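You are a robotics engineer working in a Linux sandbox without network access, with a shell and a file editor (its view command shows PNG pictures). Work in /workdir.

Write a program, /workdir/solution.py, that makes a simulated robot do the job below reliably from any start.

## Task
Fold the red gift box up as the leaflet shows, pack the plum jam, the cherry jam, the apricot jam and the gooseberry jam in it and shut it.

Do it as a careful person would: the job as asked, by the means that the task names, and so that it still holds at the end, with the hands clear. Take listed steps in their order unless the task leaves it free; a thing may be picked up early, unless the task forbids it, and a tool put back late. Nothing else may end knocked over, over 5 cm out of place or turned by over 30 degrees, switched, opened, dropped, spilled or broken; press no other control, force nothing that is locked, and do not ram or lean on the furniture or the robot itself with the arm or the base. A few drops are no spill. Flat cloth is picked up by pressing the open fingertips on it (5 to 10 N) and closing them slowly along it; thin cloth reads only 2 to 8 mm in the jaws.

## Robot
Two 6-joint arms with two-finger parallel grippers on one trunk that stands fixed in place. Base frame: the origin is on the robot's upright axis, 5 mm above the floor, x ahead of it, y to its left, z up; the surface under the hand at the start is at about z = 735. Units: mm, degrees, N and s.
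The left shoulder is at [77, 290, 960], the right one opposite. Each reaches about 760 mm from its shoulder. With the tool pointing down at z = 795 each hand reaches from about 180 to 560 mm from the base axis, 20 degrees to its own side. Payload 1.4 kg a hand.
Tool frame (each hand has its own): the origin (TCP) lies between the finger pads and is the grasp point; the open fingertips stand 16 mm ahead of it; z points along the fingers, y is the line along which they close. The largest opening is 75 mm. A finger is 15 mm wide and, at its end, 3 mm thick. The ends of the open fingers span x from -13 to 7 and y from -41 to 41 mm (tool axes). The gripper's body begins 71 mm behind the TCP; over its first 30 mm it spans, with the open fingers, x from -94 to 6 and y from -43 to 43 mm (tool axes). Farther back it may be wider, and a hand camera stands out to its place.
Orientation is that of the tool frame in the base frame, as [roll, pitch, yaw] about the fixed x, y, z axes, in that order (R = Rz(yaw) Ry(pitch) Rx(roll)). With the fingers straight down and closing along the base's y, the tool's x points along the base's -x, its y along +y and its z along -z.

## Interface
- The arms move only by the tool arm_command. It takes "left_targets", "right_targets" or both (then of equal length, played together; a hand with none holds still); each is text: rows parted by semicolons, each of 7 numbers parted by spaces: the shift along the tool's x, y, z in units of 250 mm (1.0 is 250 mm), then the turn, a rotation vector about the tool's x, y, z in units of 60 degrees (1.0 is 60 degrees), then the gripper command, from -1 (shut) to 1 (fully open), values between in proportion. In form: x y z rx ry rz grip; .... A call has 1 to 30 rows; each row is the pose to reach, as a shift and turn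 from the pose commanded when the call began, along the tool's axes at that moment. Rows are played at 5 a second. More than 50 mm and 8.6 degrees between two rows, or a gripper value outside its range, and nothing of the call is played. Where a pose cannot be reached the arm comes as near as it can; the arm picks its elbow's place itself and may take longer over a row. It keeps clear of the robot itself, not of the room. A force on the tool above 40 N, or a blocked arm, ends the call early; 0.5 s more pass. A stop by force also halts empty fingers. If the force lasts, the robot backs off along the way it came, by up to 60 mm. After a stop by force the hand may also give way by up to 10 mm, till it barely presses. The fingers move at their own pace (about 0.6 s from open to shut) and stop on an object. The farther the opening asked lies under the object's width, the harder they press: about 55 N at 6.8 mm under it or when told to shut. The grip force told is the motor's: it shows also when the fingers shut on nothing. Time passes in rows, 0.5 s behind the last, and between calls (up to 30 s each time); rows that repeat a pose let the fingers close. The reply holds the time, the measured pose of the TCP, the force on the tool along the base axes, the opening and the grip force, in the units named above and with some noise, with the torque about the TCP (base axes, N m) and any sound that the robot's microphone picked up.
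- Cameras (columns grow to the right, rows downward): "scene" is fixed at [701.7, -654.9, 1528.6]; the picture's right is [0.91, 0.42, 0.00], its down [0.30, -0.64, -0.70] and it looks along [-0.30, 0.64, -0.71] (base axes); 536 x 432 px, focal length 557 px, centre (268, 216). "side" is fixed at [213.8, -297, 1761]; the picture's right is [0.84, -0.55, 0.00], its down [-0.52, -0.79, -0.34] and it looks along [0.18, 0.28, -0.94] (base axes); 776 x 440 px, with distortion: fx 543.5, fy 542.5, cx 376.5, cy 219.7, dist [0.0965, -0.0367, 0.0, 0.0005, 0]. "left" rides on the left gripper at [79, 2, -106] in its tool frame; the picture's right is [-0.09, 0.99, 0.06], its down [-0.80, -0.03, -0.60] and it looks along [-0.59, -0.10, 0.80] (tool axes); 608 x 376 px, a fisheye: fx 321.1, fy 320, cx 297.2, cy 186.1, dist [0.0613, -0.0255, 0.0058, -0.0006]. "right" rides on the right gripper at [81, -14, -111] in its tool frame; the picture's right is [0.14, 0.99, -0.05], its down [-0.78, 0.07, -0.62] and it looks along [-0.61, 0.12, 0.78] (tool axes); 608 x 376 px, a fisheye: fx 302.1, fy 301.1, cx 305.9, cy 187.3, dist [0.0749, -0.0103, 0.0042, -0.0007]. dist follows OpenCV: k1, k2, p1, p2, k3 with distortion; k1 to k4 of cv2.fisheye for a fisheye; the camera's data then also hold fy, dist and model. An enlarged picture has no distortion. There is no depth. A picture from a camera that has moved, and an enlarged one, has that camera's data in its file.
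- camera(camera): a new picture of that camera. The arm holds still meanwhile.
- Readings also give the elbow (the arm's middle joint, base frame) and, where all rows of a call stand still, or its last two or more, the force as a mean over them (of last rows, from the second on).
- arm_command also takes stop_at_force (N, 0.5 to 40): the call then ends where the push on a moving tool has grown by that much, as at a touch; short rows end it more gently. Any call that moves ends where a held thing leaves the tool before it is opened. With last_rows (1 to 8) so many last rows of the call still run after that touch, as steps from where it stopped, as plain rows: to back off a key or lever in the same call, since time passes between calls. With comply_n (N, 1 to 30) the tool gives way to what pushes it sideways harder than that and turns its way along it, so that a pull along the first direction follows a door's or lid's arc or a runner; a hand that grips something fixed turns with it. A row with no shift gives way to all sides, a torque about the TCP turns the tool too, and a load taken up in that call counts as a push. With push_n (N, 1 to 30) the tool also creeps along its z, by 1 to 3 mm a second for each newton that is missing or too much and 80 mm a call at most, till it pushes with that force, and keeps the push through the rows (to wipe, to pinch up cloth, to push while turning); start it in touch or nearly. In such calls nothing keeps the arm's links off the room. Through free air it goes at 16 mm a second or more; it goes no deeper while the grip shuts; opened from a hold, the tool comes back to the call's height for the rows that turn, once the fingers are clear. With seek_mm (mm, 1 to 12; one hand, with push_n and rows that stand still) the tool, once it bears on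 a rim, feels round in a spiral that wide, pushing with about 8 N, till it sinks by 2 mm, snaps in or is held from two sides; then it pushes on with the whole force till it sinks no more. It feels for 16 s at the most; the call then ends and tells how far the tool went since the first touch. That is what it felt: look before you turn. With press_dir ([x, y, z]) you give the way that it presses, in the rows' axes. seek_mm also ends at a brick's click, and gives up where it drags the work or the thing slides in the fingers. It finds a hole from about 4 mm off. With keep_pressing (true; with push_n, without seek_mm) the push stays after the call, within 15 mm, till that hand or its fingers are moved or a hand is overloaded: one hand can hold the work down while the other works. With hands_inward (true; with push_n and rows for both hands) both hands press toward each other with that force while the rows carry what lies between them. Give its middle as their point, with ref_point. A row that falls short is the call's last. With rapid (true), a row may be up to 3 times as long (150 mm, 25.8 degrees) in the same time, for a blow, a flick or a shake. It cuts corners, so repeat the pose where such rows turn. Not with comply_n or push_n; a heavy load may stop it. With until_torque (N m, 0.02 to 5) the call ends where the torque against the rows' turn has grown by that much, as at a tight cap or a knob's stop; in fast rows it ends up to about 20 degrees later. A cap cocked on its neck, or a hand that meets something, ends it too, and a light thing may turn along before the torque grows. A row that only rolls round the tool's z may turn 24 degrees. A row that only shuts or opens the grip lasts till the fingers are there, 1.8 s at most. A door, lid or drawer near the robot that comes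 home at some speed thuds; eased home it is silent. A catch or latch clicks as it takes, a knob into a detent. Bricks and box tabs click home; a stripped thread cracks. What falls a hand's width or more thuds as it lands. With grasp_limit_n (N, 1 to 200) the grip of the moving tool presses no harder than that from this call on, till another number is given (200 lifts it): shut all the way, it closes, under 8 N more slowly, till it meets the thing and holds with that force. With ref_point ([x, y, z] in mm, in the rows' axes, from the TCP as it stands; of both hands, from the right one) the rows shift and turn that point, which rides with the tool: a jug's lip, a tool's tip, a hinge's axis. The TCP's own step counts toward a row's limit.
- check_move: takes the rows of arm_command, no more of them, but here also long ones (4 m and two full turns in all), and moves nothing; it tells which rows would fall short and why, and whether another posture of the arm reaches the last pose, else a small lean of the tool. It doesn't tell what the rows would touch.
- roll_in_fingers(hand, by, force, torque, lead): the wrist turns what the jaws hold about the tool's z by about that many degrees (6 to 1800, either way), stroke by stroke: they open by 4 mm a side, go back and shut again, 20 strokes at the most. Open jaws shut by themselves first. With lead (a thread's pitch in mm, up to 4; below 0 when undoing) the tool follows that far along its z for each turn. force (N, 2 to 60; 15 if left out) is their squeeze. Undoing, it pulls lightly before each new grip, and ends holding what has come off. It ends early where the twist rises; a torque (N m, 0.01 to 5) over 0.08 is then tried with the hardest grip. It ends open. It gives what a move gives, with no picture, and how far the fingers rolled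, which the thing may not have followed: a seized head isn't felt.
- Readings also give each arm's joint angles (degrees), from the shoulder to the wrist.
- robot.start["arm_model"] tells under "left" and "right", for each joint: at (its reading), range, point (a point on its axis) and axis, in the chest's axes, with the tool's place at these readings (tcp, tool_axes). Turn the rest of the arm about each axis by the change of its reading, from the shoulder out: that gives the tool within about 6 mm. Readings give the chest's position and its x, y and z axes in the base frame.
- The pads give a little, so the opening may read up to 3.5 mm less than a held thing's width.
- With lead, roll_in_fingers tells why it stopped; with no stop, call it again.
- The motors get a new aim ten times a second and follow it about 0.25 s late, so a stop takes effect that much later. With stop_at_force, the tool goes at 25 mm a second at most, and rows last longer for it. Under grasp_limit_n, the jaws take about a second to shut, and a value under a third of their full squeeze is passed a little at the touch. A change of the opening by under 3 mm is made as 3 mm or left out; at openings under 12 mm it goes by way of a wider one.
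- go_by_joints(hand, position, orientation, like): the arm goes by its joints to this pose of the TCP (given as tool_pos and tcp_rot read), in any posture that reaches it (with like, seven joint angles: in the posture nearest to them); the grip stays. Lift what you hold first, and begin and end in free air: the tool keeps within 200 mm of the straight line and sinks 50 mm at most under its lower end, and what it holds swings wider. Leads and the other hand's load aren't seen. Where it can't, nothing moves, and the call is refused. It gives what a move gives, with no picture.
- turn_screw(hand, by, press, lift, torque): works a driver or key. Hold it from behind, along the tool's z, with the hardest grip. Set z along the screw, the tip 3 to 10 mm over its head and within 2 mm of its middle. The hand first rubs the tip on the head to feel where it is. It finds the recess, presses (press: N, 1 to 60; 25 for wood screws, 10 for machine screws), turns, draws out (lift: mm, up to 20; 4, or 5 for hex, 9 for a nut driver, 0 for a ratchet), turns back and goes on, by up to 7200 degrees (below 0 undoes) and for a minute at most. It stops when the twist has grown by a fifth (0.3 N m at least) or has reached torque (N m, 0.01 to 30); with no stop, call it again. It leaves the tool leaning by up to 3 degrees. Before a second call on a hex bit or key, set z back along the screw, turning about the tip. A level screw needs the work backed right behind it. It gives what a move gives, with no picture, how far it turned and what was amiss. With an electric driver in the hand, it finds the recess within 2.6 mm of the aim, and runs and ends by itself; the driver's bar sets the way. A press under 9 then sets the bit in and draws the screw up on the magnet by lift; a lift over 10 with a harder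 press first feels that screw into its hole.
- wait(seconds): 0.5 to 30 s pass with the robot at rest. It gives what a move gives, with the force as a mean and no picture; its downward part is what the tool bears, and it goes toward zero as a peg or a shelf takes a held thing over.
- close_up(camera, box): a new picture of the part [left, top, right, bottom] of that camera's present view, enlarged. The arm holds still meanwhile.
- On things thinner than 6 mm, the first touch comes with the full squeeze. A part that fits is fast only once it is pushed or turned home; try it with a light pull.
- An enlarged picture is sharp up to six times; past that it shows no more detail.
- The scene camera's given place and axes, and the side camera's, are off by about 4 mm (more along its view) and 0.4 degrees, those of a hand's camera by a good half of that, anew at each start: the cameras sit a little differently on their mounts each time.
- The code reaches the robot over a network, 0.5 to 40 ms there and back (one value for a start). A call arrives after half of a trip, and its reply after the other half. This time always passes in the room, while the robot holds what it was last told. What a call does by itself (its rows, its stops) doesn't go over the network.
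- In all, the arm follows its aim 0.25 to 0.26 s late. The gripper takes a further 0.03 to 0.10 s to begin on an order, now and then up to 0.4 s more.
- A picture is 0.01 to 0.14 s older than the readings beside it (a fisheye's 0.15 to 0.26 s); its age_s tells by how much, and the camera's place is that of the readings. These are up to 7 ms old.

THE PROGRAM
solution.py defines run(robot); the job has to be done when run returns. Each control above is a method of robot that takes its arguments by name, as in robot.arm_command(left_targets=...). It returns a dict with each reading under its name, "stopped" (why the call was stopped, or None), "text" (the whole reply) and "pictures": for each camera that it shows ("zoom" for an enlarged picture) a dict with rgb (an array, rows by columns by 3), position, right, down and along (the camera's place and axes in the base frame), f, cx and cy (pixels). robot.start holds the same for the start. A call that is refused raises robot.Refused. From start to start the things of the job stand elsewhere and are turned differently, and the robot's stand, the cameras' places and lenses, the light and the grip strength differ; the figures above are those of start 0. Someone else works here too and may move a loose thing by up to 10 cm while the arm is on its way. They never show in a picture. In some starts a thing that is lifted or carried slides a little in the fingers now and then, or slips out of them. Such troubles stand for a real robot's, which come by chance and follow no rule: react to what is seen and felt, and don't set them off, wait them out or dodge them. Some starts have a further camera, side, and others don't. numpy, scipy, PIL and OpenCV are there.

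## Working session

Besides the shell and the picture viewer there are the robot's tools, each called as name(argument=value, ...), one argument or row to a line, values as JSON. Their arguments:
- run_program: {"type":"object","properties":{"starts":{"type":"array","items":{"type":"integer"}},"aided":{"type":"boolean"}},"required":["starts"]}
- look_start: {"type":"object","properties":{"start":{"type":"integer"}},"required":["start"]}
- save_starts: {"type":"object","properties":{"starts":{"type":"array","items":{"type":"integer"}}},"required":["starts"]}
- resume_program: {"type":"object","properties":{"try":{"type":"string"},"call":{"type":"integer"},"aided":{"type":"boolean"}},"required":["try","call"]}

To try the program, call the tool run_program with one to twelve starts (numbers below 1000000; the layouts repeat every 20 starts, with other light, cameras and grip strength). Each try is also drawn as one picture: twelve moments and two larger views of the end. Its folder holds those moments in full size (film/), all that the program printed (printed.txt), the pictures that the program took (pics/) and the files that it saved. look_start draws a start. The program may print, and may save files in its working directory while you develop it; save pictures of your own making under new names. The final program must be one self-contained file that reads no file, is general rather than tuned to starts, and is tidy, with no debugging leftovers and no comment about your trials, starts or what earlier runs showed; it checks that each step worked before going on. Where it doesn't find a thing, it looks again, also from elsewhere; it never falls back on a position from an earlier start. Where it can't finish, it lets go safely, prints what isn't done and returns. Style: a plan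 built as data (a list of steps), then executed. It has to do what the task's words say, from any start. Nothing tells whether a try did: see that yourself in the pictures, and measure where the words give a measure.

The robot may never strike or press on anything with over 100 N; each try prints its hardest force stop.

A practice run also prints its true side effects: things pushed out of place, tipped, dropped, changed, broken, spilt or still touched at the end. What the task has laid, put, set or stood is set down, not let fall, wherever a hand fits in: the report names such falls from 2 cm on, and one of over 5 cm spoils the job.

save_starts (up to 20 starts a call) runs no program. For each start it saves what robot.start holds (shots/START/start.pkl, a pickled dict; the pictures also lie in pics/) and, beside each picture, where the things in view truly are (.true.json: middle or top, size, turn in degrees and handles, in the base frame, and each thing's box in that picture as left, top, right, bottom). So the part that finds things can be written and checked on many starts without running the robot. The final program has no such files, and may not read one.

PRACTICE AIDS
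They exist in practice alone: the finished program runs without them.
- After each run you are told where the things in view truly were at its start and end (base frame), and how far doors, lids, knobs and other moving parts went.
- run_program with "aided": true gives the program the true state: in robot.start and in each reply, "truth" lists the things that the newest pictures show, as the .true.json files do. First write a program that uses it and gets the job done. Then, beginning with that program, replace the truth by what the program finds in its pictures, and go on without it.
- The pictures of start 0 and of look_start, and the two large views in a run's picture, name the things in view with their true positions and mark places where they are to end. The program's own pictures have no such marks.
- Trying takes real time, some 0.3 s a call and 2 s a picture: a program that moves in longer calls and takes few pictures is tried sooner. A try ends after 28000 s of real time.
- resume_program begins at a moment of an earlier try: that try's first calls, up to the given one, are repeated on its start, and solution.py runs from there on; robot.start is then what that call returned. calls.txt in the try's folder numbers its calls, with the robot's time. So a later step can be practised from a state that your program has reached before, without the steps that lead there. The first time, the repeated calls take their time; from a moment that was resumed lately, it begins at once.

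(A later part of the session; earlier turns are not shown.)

```bash
cd /workdir && ls && wc -l src/*.py && cp -r src dev/src_ctx9 && cat src/c_motion.py
```

```text
__pycache__
dev
ed.py
lg.sh
lk.sh
m.png
m1.png
m2.png
mk.sh
mm.py
mont.py
pics
pl.sh
runs
shots
sm.sh
solution.py
src
start0
tr.py
   391 src/a_geom.py
   428 src/b_vision.py
   288 src/c_motion.py
   194 src/d_watch.py
   179 src/e_work.py
   288 src/f_fold.py
   163 src/g_pack.py
    57 src/y_plan.py
  1988 total
# ---------------------------------------------------------------- moving

def other(hand):
    return HANDS[hand == "left"]


class Trouble(Exception):
    """A step didn't go as planned."""


class NoRoom(Trouble):
    """An arm can't get where it is needed."""


class Aim(namedtuple("Aim", "point tool gap finger force", defaults=(0, 0, NONE))):
    """Where a fingertip (-1 or 1; 0 is between both) or the "heel" is to be, and how hard it pushes."""

    @property
    def offset(self):
        return HEEL if self.finger == "heel" else TIP + Y * self.finger * self.gap / 2

    @property
    def tcp(self):
        return self.point - self.tool @ self.offset

    def but(self, **changes):
        return self._replace(**changes)

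    def by(self, finger):
        return self.but(finger=finger, point=self.tcp + self.tool @ self.but(finger=finger).offset)

    def shifted(self, shift):
        return self.but(point=self.point + shift, force=NONE)

    def carried(self, box, moved):
        return self.but(point=moved.at(*box.local(self.point)), tool=moved.axes @ box.axes.T @ self.tool)

    def backed(self, distance):
        return self.shifted(-distance * self.tool[:, 2])

    def steps_to(self, end, stride):
        start = self.by(end.finger)
        spin = rotvec(end.tool @ start.tool.T)
        count = max(norm(end.point - start.point) / stride, norm(spin) / min(stride, 6),
                    norm(end.force - start.force) / 5, abs(end.gap - start.gap) / 15, 1)
        return [Aim(start.point + f * (end.point - start.point), turn(spin, f) @ start.tool,
                    start.gap + f * (end.gap - start.gap), end.finger, start.force + f * (end.force - start.force))
                for f in np.linspace(0, 1, int(np.ceil(count)) + 1)[1:]]


class Hand:
    """What one hand was last told."""

    def __init__(self, arm, start):
        self.told = arm.angles(start[arm.hand + "_joint angles"])
        frames = arm.forward(self.told)
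        self.aim = Aim(frames.tcp + frames.tool @ TIP, frames.tool, OPEN)
        self.drift = np.zeros(6)
        self.known = False


class Rig:
    """The robot, moved in true coordinates with its errors, friction and softness made up for."""

    def __init__(self, robot):
        self.robot, self.reading = robot, dict(robot.start)
        self.fixed = {name: picture for name, picture in robot.start["pictures"].items() if name not in HANDS}
        self.arms = {hand: Arm(hand, robot.start) for hand in HANDS}
        self.hands = {hand: Hand(self.arms[hand], robot.start) for hand in HANDS}
        self.world = World(self.arms, table=739)
        self.things = {}  # points on all that must not be touched, by name
        self.cargo = {}  # points on the packed jars, in the box frame
        self.carrying = None  # the hand that holds a jar
        self.clicks = 0

    def call(self, control, **arguments):
        reply = getattr(self.robot, control)(**arguments)
        self.reading.update(reply)
        self.clicks += reply["text"].count("click")
        return reply

    def wait(self, seconds):
        self.call("wait", seconds=seconds)

    def joints(self, hand):
        return self.arms[hand].angles(self.reading[hand + "_joint angles"])

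    def gap(self, hand):
        return max(0.0, float(self.reading[hand + "_finger_gap"]))

    def where(self, hand, finger=0):
        frames = self.world.frames(hand, self.joints(hand))
        return Aim(frames.tcp + frames.tool @ TIP, frames.tool, self.gap(hand)).by(finger)

    def solve(self, hand, aim):
        return self.world.joints_for(hand, aim.tcp, aim.tool)

    def mate_balls(self, hand, aim=None):
        mate = other(hand)
        q, gap = (self.joints(mate), self.gap(mate)) if aim is None else (self.solve(mate, aim), aim.gap)
        return arm_balls(self.arms[mate].forward(q), gap)

    def allowance(self, hand, q, gap, mate):
        """How far a posture is from being refused; a degree short of a joint's limit counts as 2 mm."""
        balls = arm_balls(self.arms[hand].forward(q), gap)
        return min(2 * self.arms[hand].slack(q) - 4, gap_to_shelf(balls) - 16,
                   gap_between(balls, mate) - 10, gap_between(balls, MAST), gap_between(balls[:22], balls[-5:]) - 3)

    def obstacles(self, panels):
        box = self.world.box
        cargo = [box.on("floor", points) for points in self.cargo.values() if "floor" in panels]
        return np.vstack([box.standing(panels), *self.things.values(), *cargo])

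    def room_at(self, hand, q, gap, mate, obstacles):
        frames = self.world.frames(hand, q)
        balls = arm_balls(frames, gap)
        body = balls[2 * len(FINGER_BALLS):]
        return min(self.allowance(hand, q, gap, mate), gap_to_shelf(balls) - 6,
                   gap_to_points(frames, gap, obstacles) + 3, np.min(body[:, 2] - body[:, 3]) - self.world.mean[2])

    def room(self, hand, aims, beside=None, spare=()):
        """The least room at some aims, with the other hand where it is or `beside`, and panels to `spare`."""
        least, mate, obstacles = np.inf, self.mate_balls(hand, beside), self.obstacles(spare)
        for aim in aims:
            q = self.solve(hand, aim)
            least = min(least, self.room_at(hand, q, aim.gap, mate, obstacles))
            if aim.force.any():
                least = min(least, q[2] + 48, self.allowance(hand, q + self.give(hand, q, aim), aim.gap, mate))
            if least < -15:
                break
        return least

    def give(self, hand, q, aim):
        """How far the joints have to be told beyond a posture for the hand to push as aimed."""
        return np.degrees(self.arms[hand].levers(q, aim.offset) @ aim.force / STIFFNESS)

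    def lag(self, hand, q, aim):
        arm = self.arms[hand]
        return FRICTION_LAG + LOAD_LAG * abs(arm.levers(q, aim.offset) @ aim.force - arm.weight_torque(q))

    def play(self, hand, postures, **options):
        """Run the arm through (joint angles, opening) pairs, a row each unless they lie too far apart."""
        arm, state = self.arms[hand], self.hands[hand]
        postures = [(np.clip(q, arm.low + 0.5, arm.high - 0.5), gap) for q, gap in postures]
        while postures:
            starts = [state.told] + [q for q, _ in postures]
            postures = [(step, gap) for start, (q, gap) in zip(starts, postures) for step in arm.rows(start, q)]
            origin, rows = arm.forward(state.told), []
            for q, gap in postures[:30]:
                frames = arm.forward(q)
                row = np.r_[(frames.tcp - origin.tcp) @ origin.tool / 250, rotvec(origin.tool.T @ frames.tool) / 60,
                            np.clip(2 * gap / OPEN - 1, -1, 1)]
                rows.append(" ".join(f"{value:.6f}" for value in row))
            try:
                reply = self.call("arm_command", **{hand + "_targets": "; ".join(rows)}, **options)
                stop = reply["stopped"] or "out of reach" * ("out of reach" in reply["text"])
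            except self.robot.Refused as refusal:
                state.aim = self.where(hand)
                raise Trouble(f"a move was refused: {refusal}") from refusal
            state.told, played = q, len(rows)
            if "left the tool" in stop and not self.carrying:  # only card that slid between the jaws
                self.regain(hand)
                self.regain(other(hand), self.hands[other(hand)].told)
                played = int(re.search(r"row (\d+)|$", stop)[1] or 1)
            elif stop:
                self.carrying = None if "left the tool" in stop else self.carrying
                for name, each in self.hands.items():
                    each.told, each.aim, each.known = self.joints(name), self.where(name), False
                raise Trouble(f"the {hand} arm stopped: {stop}")
            postures = postures[played:]

    def posture(self, hand, aim, before):
        """What to tell the joints for an aim, and where they should then be."""
        state, q = self.hands[hand], self.solve(hand, aim)
        state.drift = np.clip(state.drift + (q - before) / 0.15, -1, 1)
        return q + self.lag(hand, q, aim) * state.drift + self.give(hand, q, aim), q

    def move(self, hand, *aims, stride=15, rest=1, jaws=None, **options):
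        """Go straight through the aims; `jaws` is an opening to ask for in place of theirs."""
        state, rows = self.hands[hand], []
        q = self.solve(hand, state.aim)
        for aim in aims:
            for step in state.aim.steps_to(aim, stride):
                told, q = self.posture(hand, step, q)
                rows.append((told, step.gap if jaws is None else jaws))
            state.aim = aim
        self.play(hand, rows + rows[-1:] * rest, **options)

    def settle(self, hand, ways=np.eye(3), within=1.8, jaws=None):
        """Ease out what friction and swing have left of the last move, along the ways that matter."""
        state = self.hands[hand]
        for _ in range(4):
            now, goal = self.joints(hand), self.solve(hand, state.aim)
            if norm(np.atleast_2d(ways) @ (self.where(hand).tcp - state.aim.tcp)) < within:
                break
            off = abs(goal - now) > 0.4 * FRICTION_LAG
            state.drift = np.where(off, np.sign(goal - now), state.drift / 2)
            lag = self.lag(hand, goal, state.aim) * state.drift
            ramp = np.linspace(now + 0.8 * lag, np.where(off, goal + 1.15 * lag, now + lag), 3)
            self.play(hand, [(q, state.aim.gap if jaws is None else jaws) for q in ramp])

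    def air(self, hand, postures, gap):
        """The least free air round the arm and what it carries in some postures."""
        mate, obstacles = self.mate_balls(hand), self.obstacles(PANELS)
        frames = [self.world.frames(hand, q) for q in postures]
        tcps = np.array([each.tcp for each in frames])
        return min(min(self.room_at(hand, q, gap, mate, obstacles[:0]) for q in postures),
                   min(gap_to_points(each, gap, obstacles) for each in frames) - 8,
                   cdist(tcps, obstacles).min(initial=99) - (38 if self.carrying else 10),
                   tcps[:, 2].min() - self.world.mean[2] - 25)

    def travel(self, hand, aim, insist=False, **options):
        """Go through free air to an aim, by a detour if the direct way is blocked."""
        state = self.hands[hand]
        if not state.known:
            self.regain(hand)
        start, end, gap = self.solve(hand, state.aim), self.solve(hand, aim), max(aim.gap, state.aim.gap)
        lifts = [np.array([side, *lift, 0, 0, 0]) for side in (0, -15 * self.arms[hand].signs[0])
                 for lift in ((-8, 2), (-16, 4), (-12, -10), (-28, 7), (-22, -20), (-38, -15))]
        ways = [[start, end]] + [[start, start + lift, end + lift, end] for lift in lifts]
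        ways += [[start, start + lift, self.solve(hand, self.parked(hand)), end + lift, end] for lift in lifts[:2]]
        wanted, rated = min(6, self.air(hand, [start, end], gap)), []
        for way in ways:
            steps = [np.linspace(a, b, int(abs(a - b).max() / 4) + 3) for a, b in zip(way, way[1:])]
            rated.append((self.air(hand, np.vstack(steps)[1:-1], gap), way))
            if rated[-1][0] >= wanted:
                break
        air, way = max(rated, key=first)
        if air < wanted - 12 and not insist:
            raise NoRoom(f"no free way for the {hand} arm")
        jaws = options.pop("jaws", aim.gap)
        state.aim = aim
        told, _ = self.posture(hand, aim, way[-2])
        self.play(hand, [(q, jaws) for q in way[1:-1] + [told] * 2], **options)

    def regain(self, hand, then=None):
        """A stop leaves the commanded pose unknown; give one outright, and go on to a posture."""
        state, arm = self.hands[hand], self.arms[hand]
        state.told, state.known = self.joints(hand), False
        q = np.clip(state.told, arm.low + 3, arm.high - 3)
        frames = arm.forward(q)
        angles = Rotation.from_matrix(frames.tool).as_euler("xyz", degrees=True)
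        with suppress(self.robot.Refused):
            self.call("go_by_joints", hand=hand, position=frames.tcp.tolist(), orientation=angles.tolist())
            state.told, state.known = q, True
        if then is not None:
            self.play(hand, [(step, state.aim.gap) for step in np.linspace(state.told, then, 5)[1:]])

    def parked(self, hand):
        side = self.arms[hand].signs[0]
        return Aim(np.array([300, 440 * side, 950.0]), pointing(25 * side, 10, 25 * side))

    def park(self, *hands):
        for hand in hands:
            if norm(self.hands[hand].aim.point - self.parked(hand).point) > 1 or not self.hands[hand].known:
                self.travel(hand, self.parked(hand).but(gap=self.hands[hand].aim.gap), insist=True)

    def bearing(self, hand, point):
        reach = point - self.arms[hand].foot
        return atan2d(reach[1], reach[0])

    def snap(self, source, around=None):
        """A new view; of a fixed camera, the part that holds the given points."""
        if around is None:
            picture = self.call("camera", camera=source)["pictures"][source]
        else:
            camera = Camera(self.fixed[source])
            pixels = camera.project(around)
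            half = np.max(np.ptp(pixels, axis=0) / camera.size) * camera.size / 2 + 28
            middle = np.clip((pixels.min(0) + pixels.max(0)) / 2, 20, camera.size - 20)
            part = np.clip([middle - half, middle + half], 0, camera.size).ravel()
            picture = self.call("close_up", camera=source, box=[int(edge) for edge in part])["pictures"]["zoom"]
        return View(source, picture, {hand: self.joints(hand) for hand in HANDS}, {hand: self.gap(hand) for hand in HANDS})

    def peer(self, hand, target, yaw, tilt, toward, height, ahead=25):
        """Take a hand camera's picture of a target; the angles count from the arm's own bearing."""
        bearing = self.bearing(hand, target)
        for lean, share in itertools.product((0, 10, 20, 30, 40), (1, 0.7, 0.3)):
            tool = (turn([sind(bearing), -cosd(bearing), 0], lean)
                    @ pointing(bearing + share * yaw, tilt, bearing + share * toward))
            aim = Aim(target - tool @ [-ahead, 0, height], tool, OPEN)
            if self.room(hand, [aim]) > 5 and cdist([aim.point], self.obstacles(PANELS)).min(initial=99) > 70:
                self.travel(hand, aim)
                self.wait(1)
                return self.snap(hand)
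        raise NoRoom(f"the {hand} camera can't be brought into view")
```

```bash
cd /workdir && cat src/d_watch.py src/y_plan.py
```

```text
# ---------------------------------------------------------------- looking

JAMS = ("plum", "cherry", "apricot", "gooseberry")
JAM_TINTS = np.array([0.27, 0.52, 0.54, 0.38]) * np.exp(1j * np.radians([-22, 1, 29, 66]))
TABLE = np.array(list(itertools.product(range(180, 721, 5), range(-450, 401, 5))), float)


class Watcher(Rig):
    """The robot, keeping track of the box and the jars."""

    # Offset along the blank, yaw, tilt, way of the tilt and height of the views that gauge an arm.
    GAUGE_VIEWS = [(0, 0, 15, 0, 230), (0, 80, 25, 70, 190), (40, 35, 40, 0, 170),
                   (30, 60, 25, -60, 200), (0, -80, 25, -70, 190), (-40, -60, 25, 60, 200)]
    # Yaw and tilt of the views of the box; each hand leans toward its own end of it.
    GLANCES = {"left": [(-90, 20), (0, 25)], "right": [(0, 12)]}

    def __init__(self, robot):
        super().__init__(robot)
        self.table_edge = None
        self.lost = False  # whether the last look failed to make the box out
        self.jars, self.jar_size = {}, np.array([43.0, 41.0])  # those that aren't packed yet

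    def rate_jars(self, views, jars, slack):
        """How well the views bear out jars that rest on the table or on something thin."""
        foot = jars[:, 2] - np.where(jars[:, 3] > 0, jars[:, 5], jars[:, 6]) / 2 - self.world.mean[2]
        gold = tint_of(views, partial(on_jars, LID_PATCHES, jars))
        return (support(views, partial(on_jars, JAR_EDGES, jars), slack) - ((foot - 2) / 16) ** 4
                - np.sum((jars[:, 5:] - self.jar_size) ** 2, 1) / 1500 - np.maximum(0.15 - gold.imag, 0))

    def seek_jars(self, views, spots):
        """What looks like jars at some spots of the table, with its rating, the best first."""
        width, height = self.jar_size
        cells = np.c_[spots, np.tile([self.world.mean[2] + height / 2, 0, 0, width, height], (len(spots), 1))]
        cells = cells[in_batches(lambda some: tint_of(views, partial(on_jars, LID_PATCHES, some), abs), cells) > 0.1]
        rate, found = partial(self.rate_jars, views), []
        for poses in ([(-1, 0, 0), (6, 0, 0)], [((width - height) / 2, 90, heading) for heading in range(0, 360, 30)]):
            jars = cells + np.pad(poses, ((0, 0), (2, 2)))[:, None]
            ratings = np.array([in_batches(rate, each, 3) for each in jars])
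            cells = cells[np.argsort(ratings.max(0))[-1500:]]
            for _ in range(min(8, len(cells))):
                guess = jars.reshape(-1, 7)[ratings.argmax()]
                ratings[norm((jars - guess)[..., :2]) < 15] = -1
                found.append(climb(rate, guess, [2.5, 2.5, 2.5, 0, guess[3] / 8, 1.2, 1.2]))
        kept = []
        for rating, jar in sorted(found, key=first, reverse=True):
            if all(norm((jar - better)[:3]) > 32 for _, better in kept):
                kept.append((rating, jar))
        return kept

    def name_jars(self, views, spots):
        """The jams that are seen at some spots, told apart by their tints."""
        seen = [(rating, jar) for rating, jar in self.seek_jars(views, spots) if rating > 0.24]
        if not seen:
            return {}
        ratings, jars = map(np.array, zip(*seen))
        merit = ratings[:, None] - 0.7 * abs([jam_tint(views, jar) for jar in jars] - JAM_TINTS)
        return {JAMS[k]: jars[i] for i, k in zip(*linear_sum_assignment(-np.maximum(merit, 0.19))) if merit[i, k] > 0.2}

    def overview(self, targets):
        """Views of some places on the table, by the fixed cameras and by both hands."""
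        targets = np.c_[targets, np.full(len(targets), self.world.mean[2] + 30)]
        views = [self.snap(source, np.vstack([targets - [90, 90, 0], targets + [90, 90, 0]])) for source in self.fixed]
        for hand in HANDS:
            for target in targets:
                with suppress(Trouble):
                    views.append(self.peer(hand, target, 0, 0, 0, 230, 90))
            self.park(hand)
        for view in views:
            self.world.prepare(view, targets)
        return views

    def find_jars(self):
        """Look for the jams where they last were and in the box, and failing that all over the table."""
        box = self.world.box
        places = np.array([jar[:2] for jar in self.jars.values()] + [box.place[:2]])
        apart = places[~np.triu(cdist(places, places) < 110, 1).any(1)]
        near = (apart, TABLE[cdist(TABLE, places).min(1) < 120])
        wide = ([(560, 150), (560, -50), (560, -250), (380, -200), (380, 100)], TABLE)
        for targets, spots in [near, wide] if "board" in self.things else [wide]:
            views = self.overview(targets)
            for view in views:
                view.hide(box)
            self.note_jars(self.name_jars(views, spots))
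            if len(self.jars) + len(self.cargo) == len(JAMS):
                break
        else:
            raise Trouble("not all of the jams are in sight")
        if "board" not in self.things:
            self.jar_size = np.mean([jar[5:] for jar in self.jars.values()], 0)
            self.find_board(views)

    def find_board(self, views):
        places = np.array([jar[:2] for jar in self.jars.values()])
        boards = np.array([(*middle + [cosd(yaw) * along, sind(yaw) * along], self.world.mean[2] + 6, yaw, 322, 65)
                           for place in places for middle in place + [[-8, 0], [-4, 0], [0, 0], [4, 0], [8, 0]]
                           for yaw in np.arange(40, 140, 1.5) for along in range(-140, 141, 10)])

        def rate(guesses, slack):
            return support(views, partial(board_outline, guesses), slack) - norm(guesses[:, 4:] - [322, 65]) / 500

        _, board = climb(rate, boards[in_batches(rate, boards, 3).argmax()], [3, 5, 0, 1, 6, 2])
        self.things["board"] = np.vstack(board_outline(board * [[1] * 6, [1] * 5 + [0]])[0])

    def note_jars(self, seen):
        """Enter jars as things to keep off, or as the box's cargo; packed ones may be out of sight."""
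        box, self.jars = self.world.box, {}
        drum = np.array([[cosd(a), sind(a), z] for a in range(0, 360, 30) for z in (0, 1)]) * self.jar_size[[0, 0, 1]] / 2
        for name, jar in seen.items():
            if all(abs(box.local(jar[:3])) < [78, 60, 36]):
                self.cargo[name] = box.local(jar[:3]) + drum
                self.things.pop(name, None)
            elif name not in self.cargo:
                self.jars[name], self.things[name] = jar, jar[:3] + drum

    def spot_jar(self, hand, name):
        """Check from just above a jar that it is still there, and tell where exactly."""
        self.wait(0.6)
        view, jar = self.snap(hand), self.jars[name]
        self.world.prepare(view, jar[None, :3])
        view.hide(self.world.box)
        rating, seen = climb(partial(self.rate_jars, [view]), jar, [3, 3, 0, 0, jar[3] / 20, 0, 0])
        if rating < 0.22 or norm((seen - jar)[:2]) > 14:
            raise Trouble(f"the {name} jam has moved")
        return seen[:3]

    def views_of_box(self, margin=0):
        box = self.world.box
        cloud = box.cloud()
        low, high = box.local(cloud).min(0), box.local(cloud).max(0)
        around = np.vstack([cloud - [margin, margin, 0], cloud + [margin, margin, 40]])
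        views = [self.snap(source, around) for source in self.fixed]
        for hand, glances in self.GLANCES.items():
            for yaw, tilt in glances:
                target = box.at(0, high[1] - 110 if yaw else (low[1] + high[1]) / 2, 0.3 * high[2])
                bearing = self.bearing(hand, target) - box.yaw
                with suppress(NoRoom):
                    views.append(self.peer(hand, target, yaw - bearing, tilt, -90 * self.arms[hand].signs[0] - bearing, 270, 60))
            self.park(hand)
        for view in views:
            self.world.prepare(view, around if margin else cloud)
        return views

    def look(self, *names):
        """See where the box is, after the given hinges were bent; if it isn't found so, search more widely."""
        world, self.lost = self.world, True
        known = world.mean.copy()
        for margin in (0, 120):
            views, box = self.views_of_box(margin), world.box
            for reach, hinges in ((0, names), (130, names), (0, HINGES), (130, HINGES))[not names:]:
                if reach:
                    world.locate(views, box.place, reach, box.yaw + np.arange(-40, 41, 4))
                if world.track(views, hinges) > 0.65:
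                    self.lost = False
                    return
                world.mean = known.copy()
        raise Trouble("the box can't be made out")

    def find_blank(self):
        """Find the flat blank roughly by the fixed cameras, or failing that by the hands' too."""
        table = np.array(list(itertools.product(range(150, 560, 10), range(-450, 350, 10), [self.world.mean[2]])))
        for targets in ((), [(360, 100), (360, -200)]):
            views = self.overview(targets) if targets else [self.snap(source) for source in self.fixed]
            for view in views:
                self.world.prepare(view, table)
            if self.world.locate(views, table.mean(0), 300, range(-180, 180, 5)) > 0.3:
                return
        raise Trouble("the blank isn't in sight")

    def survey(self):
        """Gauge the cameras and both arms on the outline of the flat blank."""
        world = self.world = World(self.arms, table=739)
        self.park(*HANDS)
        self.find_blank()
        prior = world.mean.copy(), world.cov.copy()
        views = [self.snap(source, world.box.cloud()) for source in self.fixed]
        for view in views:
            world.prepare(view, world.box.cloud())
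        world.fit(views)
        for hand in HANDS:
            box = world.box
            middle = min((20, -90), key=lambda v: norm(box.at(0, v, 0) - self.arms[hand].foot))
            for along, *angles in self.GAUGE_VIEWS:
                with suppress(Trouble):
                    views.append(self.peer(hand, box.at(0, middle + along, 0), *angles))
                    world.prepare(views[-1], world.box.cloud())
                    world.fit(views[-1:], reaches=(25, 16, 10, 6, 3, 2))
            self.park(hand)
        start = world.mean.copy()
        world.mean, world.cov = prior
        if world.fit(views, reaches=(6, 4, 3, 2, 1.5), start=start) < 0.85:
            raise Trouble("the pictures of the blank don't agree")
        self.table_edge = world.box.cloud()[:, 0].min() - 8


# ---------------------------------------------------------------- the plan

# `act` and `look` take turns till `done` holds, `tries` times at most; the steps it `needs` must still hold.
Step = namedtuple("Step", "title act look done tries needs", defaults=(3, ()))


def fold(title, act, hinge, least, *also, **options):
    return Step(title, act, [do("look", hinge, *also)], lambda job: job.world[hinge] > least, **options)


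def pack(name):
    return Step(f"pack the {name} jam", do("pack", name), [do("look"), do("find_jars")], lambda job: name in job.cargo, 9)


BACK = fold("raise the back wall", do("raise_back"), "back", 30, "lid", "flap", tries=6)
WINGS = [fold(f"fold the {side} wing in", do("fold_wing", f"{side} wing"), f"{side} wing", 86, "back", "lid",
              tries=6, needs=[BACK]) for side in HANDS]
FLAP = fold("fold the flap in", do("fold_flap"), "flap", 38, "back", "lid", needs=[BACK])
PLAN = [
    Step("find the blank", do("survey"), [], lambda job: job.table_edge is not None),
    Step("find the jams", do("find_jars"), [], lambda job: len(job.jars) == len(JAMS)),
    *(fold(f"raise the {side} side", do("raise_side", f"{side} side"), f"{side} side", 80,
           f"{side} front ear", f"{side} back ear", tries=10) for side in HANDS),
    *(fold(f"fold the {side} {end} ear in", do("fold_ear", f"{side} {end} ear"), f"{side} {end} ear", 68, f"{side} side")
      for end in ("front", "back") for side in HANDS),
    fold("raise the front wall", do("raise_front"), "front", 35, "top", "inner", tries=7),
    fold("roll the front wall over till it locks", do("lock_front"), "front", 80, "top", "inner", tries=8),
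    *(fold(f"crease the {side} back ear", do("crease", f"{side} back ear"), f"{side} back ear", 91) for side in HANDS),
    BACK,
    *WINGS,
    FLAP,
    *map(pack, JAMS),
    fold("shut the lid", do("shut"), "lid", 82, "back", "flap", "left wing", "right wing",
         tries=4, needs=[BACK, *WINGS, FLAP]),
]


def carry_out(job, step):
    """Try a step till it is seen to be done; every try ends with the hands clear."""
    for _ in range(step.tries):
        if step.done(job) and not job.lost or not all(carry_out(job, need) for need in step.needs):
            break
        for part in (step.act, do("let_go"), *step.look):
            try:
                part(job)
            except Trouble as trouble:
                print(f"{step.title}: {trouble}")
    return step.done(job) and not job.lost


def run(robot):
    job = Packer(robot)
    for count, step in enumerate(PLAN):
        if not carry_out(job, step):
            print("Not done:", "; ".join(step.title for step in PLAN[count:]))
            return
    print("The box is folded, packed and shut.")
```

```bash
cd /workdir && cat src/g_pack.py
```

```text
# ---------------------------------------------------------------- packing

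SLOTS = [(-31, -29), (33, -29), (-35, 25), (35, 25)]
LIFT = 75.0
TILTS = (15, 25, 33, 40, 47)


def straddle(box, outer, inner, finger, push=0, press=0):
    """One fingertip at each point; the outer (1) or the inner one (-1) pushes to the front and presses down."""
    front, x = box.axes[:, 1], -box.axes[:, 0]
    sign = np.sign((outer - inner) @ front)
    y = sign * unit(outer - inner)
    aim = Aim((outer + inner) / 2, np.column_stack([x, y, np.cross(x, y)]), norm(outer - inner))
    return aim.by(finger * sign).but(force=push * front - press * Z)


def shutting_aims(box):
    """The right hand rears the back wall and bows the lid; the left one tucks the flap in and lowers the lid."""
    def lid(angle, reach, off=2):
        return box.bent({"back": 90, "lid": angle}).on("lid", [0, -127.8 - reach, -off])

    def flap(angle, bend):
        return box.bent({"back": 90, "lid": angle, "flap": bend}).on("flap", [0, -300, -2])

    rear = [straddle(box, box.at(0, -79, z), lid(angle, reach), 1, push)
            for z, angle, reach, push in ((28, 30, 54, 4), (36, 45, 60, 5), (40, 58, 64, 4))]
    rear = [rear[0].shifted(box.axes @ shift) for shift in ([0, -135, 40], [0, -115, 0], [0, -50, 0])] + rear
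    bow = [straddle(box, box.at(0, v, 40), lid(angle, 66), -1, 1, 2.5) for v, angle in ((-81, 60), (-79, 66))]
    tuck = [straddle(box, flap(66, bend), lid(66, 118, off), 1, -push)
            for bend, off, push in ((box.angles["flap"] - 20, 14, 0), (70, 8, 1), (95, 5, 3), (122, 2, 5))]
    tuck = [tuck[0].shifted(box.axes @ shift) for shift in ([0, 40, 25], [0, 0, 15])] + tuck
    free = straddle(box, box.at(0, 88, 72), lid(78, 118), -1, 0, 2)
    lower = [straddle(box, flap(78, 118), lid(78, 118), 1, -5, 2), free, free.but(point=lid(90, 118), force=-Z)]
    return rear, bow, tuck, lower


class Packer(Folder):
    """The robot, filling the box and shutting it."""

    def grip(self, hand, tilt, centre, gap, yaws):
        """The way to hold a jar at `centre` with the fingers at a tilt, and its room; its style is the yaw."""
        bearing = self.bearing(hand, centre)
        tools = ((yaw, pointing(yaw, tilt, yaw)) for yaw in sorted(yaws, key=lambda yaw: abs(wrap(yaw - bearing))))
        ways = (Way(hand, [Aim(centre + tool @ TIP + share * LIFT * Z, tool, gap) for share in (1, 0.5, 0)], style=yaw)
                for yaw, tool in tools)
        return self.choose(ways, spare=PANELS, ample=2 * AMPLE)

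    def free_slots(self, box, *_):
        return [box.at(*slot, HALF_CARD + self.jar_size[1] / 2) for slot in SLOTS
                if all(norm(points.mean(0)[:2] - slot) > self.jar_size[0] for points in self.cargo.values())]

    def free_spots(self, box, centre, hand, radius=450, air=50):
        """Spots on the table, about `radius` from a hand's arm, with some air round them; near ones first."""
        (width, height), grid = self.jar_size, TABLE[np.all(TABLE % 30 == 0, 1)]
        spots = grid[(abs(norm(grid - self.arms[hand].foot[:2]) - radius) < 40)
                     & (grid[:, 0] > self.table_edge + 120) & (abs(grid[:, 1]) < 310)]
        free = cdist(spots, self.obstacles(PANELS)[:, :2]).min(1)
        order = np.argsort(norm(spots - centre[:2]) / 8 - np.minimum(free, air))
        return [np.r_[spots[k], box.place[2] - HALF_CARD + height / 2] for k in order[:4] if free[k] > width / 2 + 18]

    def carries(self, jar, hand):
        """The tilt and the yaws to take a jar with, the tilt to set it down with, and where; the best first."""
        tilt, heading = jar[3:5]
        if not tilt:
            yaws = self.bearing(hand, jar[:3]) + np.arange(-30, 31, 15)
            return ([(tilt, yaws, tilt, self.free_slots) for tilt in TILTS[:3]]
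                    + [(tilt, yaws, tilt, self.free_spots) for tilt in TILTS])
        anywhere = partial(self.free_spots, radius=380, air=130)
        return ([(before, [heading + about], after, goals) for goals in (self.free_slots, anywhere)
                 for before, about, after in ((47, 180, -30), (40, 180, -33), (-30, 0, 47))]
                + [(tilt, heading + np.arange(0, 360, 90), tilt, anywhere) for tilt in TILTS])

    def carrying_way(self, box, jar):
        """The way to carry a jar into the box, and its room.

        One that is too far away is first brought nearer; one that has fallen over is stood up,
        or laid down with its lid toward the arm.
        """
        most, best = 0, None
        for choices in zip(*(self.carries(jar, hand) for hand in HANDS)):
            for hand, (before, yaws, after, goals) in zip(HANDS, choices):
                room, pick = self.grip(hand, before, jar[:3], OPEN, yaws)
                if best and best.style != (goals == self.free_slots, before == after) and most > 3:
                    return most - 1, best
                for goal in goals(box, jar[:3], hand) if room > most else ():
                    bearing = self.bearing(hand, goal)
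                    turns = bearing + np.arange(-120, 121, 15)
                    if jar[3] and before == after:
                        turns = turns[np.argsort(cosd(jar[4] + turns - pick.style - bearing))[:6]]
                    there, place = self.grip(hand, after, goal, self.jar_size[0] + 10, turns)
                    if min(room, there) > most:
                        most = min(room, there)
                        best = pick._replace(back=place.aims, style=(goals == self.free_slots, before == after))
                    if most > AMPLE + 2:
                        return most - 1, best
        return most - 1, best

    def pack(self, name):
        """Carry a jar into the box, or to where it is easier to take; if it can't be set down there, put it back."""
        if name not in self.jars:
            raise Trouble(f"the {name} jam isn't in sight")
        self.things.pop(name, None)
        hand, (above, _, pick), (over, _, place), *_ = self.arrange(lambda box: self.carrying_way(box, self.jars[name]))
        self.travel(hand, above, grasp_limit_n=200)
        pick = pick.shifted(self.spot_jar(hand, name) - pick.tcp)
        self.move(hand, pick.shifted(35 * Z), pick, stride=10)
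        self.settle(hand)
        self.move(hand, pick, jaws=0, rest=4)
        if not self.jar_size.min() - 8 < self.gap(hand) < self.jar_size.max() + 6:
            raise Trouble(f"the {name} jam isn't between the fingers")
        self.carrying = hand
        try:
            self.move(hand, pick.shifted(LIFT * Z).but(gap=place.gap), jaws=0)
            self.set_down(hand, place)
            self.jars[name][:3] = place.tcp
        finally:
            if self.carrying:
                self.set_down(hand, pick, insist=True)

    def set_down(self, hand, place, insist=False):
        self.travel(hand, place.shifted(LIFT * Z), insist, jaws=0)
        self.move(hand, place.shifted(40 * Z), jaws=0)
        self.settle(hand, jaws=0)
        self.move(hand, place.shifted(15 * Z), jaws=0, stride=6)
        blocked = self.where(hand).tcp[2] > place.tcp[2] + 27 and not insist
        if not blocked:
            self.move(hand, place.but(force=-2 * Z), jaws=0, stride=4, rest=2)
            self.trace("down", hand)
            self.carrying = None
            self.move(hand, place, rest=2)
        self.move(hand, place.shifted(LIFT * Z), jaws=0 if blocked else None)
        if blocked:
            raise Trouble("something is in the jar's way")

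    def shutting_way(self, box):
        rear, bow, tuck, lower = shutting_aims(box)
        room, way = self.choose([Way("right", rear + bow)], ridge_pins)
        return min(room, self.room("left", tuck + lower, bow[-1])), way

    def shut(self):
        ridge = self.arrange(self.shutting_way).hold
        rear, bow, tuck, lower = shutting_aims(self.world.box)
        front = self.world.box.axes[:, 1]
        self.pin("left", ridge)
        self.travel("right", rear[0])
        self.follow("right", rear[1:] + bow[:1])
        self.move("left", ridge.shifted(3 * Z), ridge.backed(70))
        self.move("right", bow[1], stride=8)
        self.settle("right")
        self.move("left", *tuck[:2])
        self.follow("left", tuck[2:], stride=6)
        self.move("right", bow[1].by(-bow[1].finger).but(force=5 * front))
        self.follow("left", lower[:1], stride=6)
        self.move("right", bow[1].shifted(-5 * front))
        self.follow("left", lower[1:], stride=6)
        home = lower[-1]
        for press in (4, 8, 14, 22):
            if self.where("left", home.finger).point[2] > home.point[2]:
                self.move("left", home.but(force=-press * Z))
                self.trace(press, "left")
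        self.move("right", bow[1].shifted(70 * Z - 15 * front))
```

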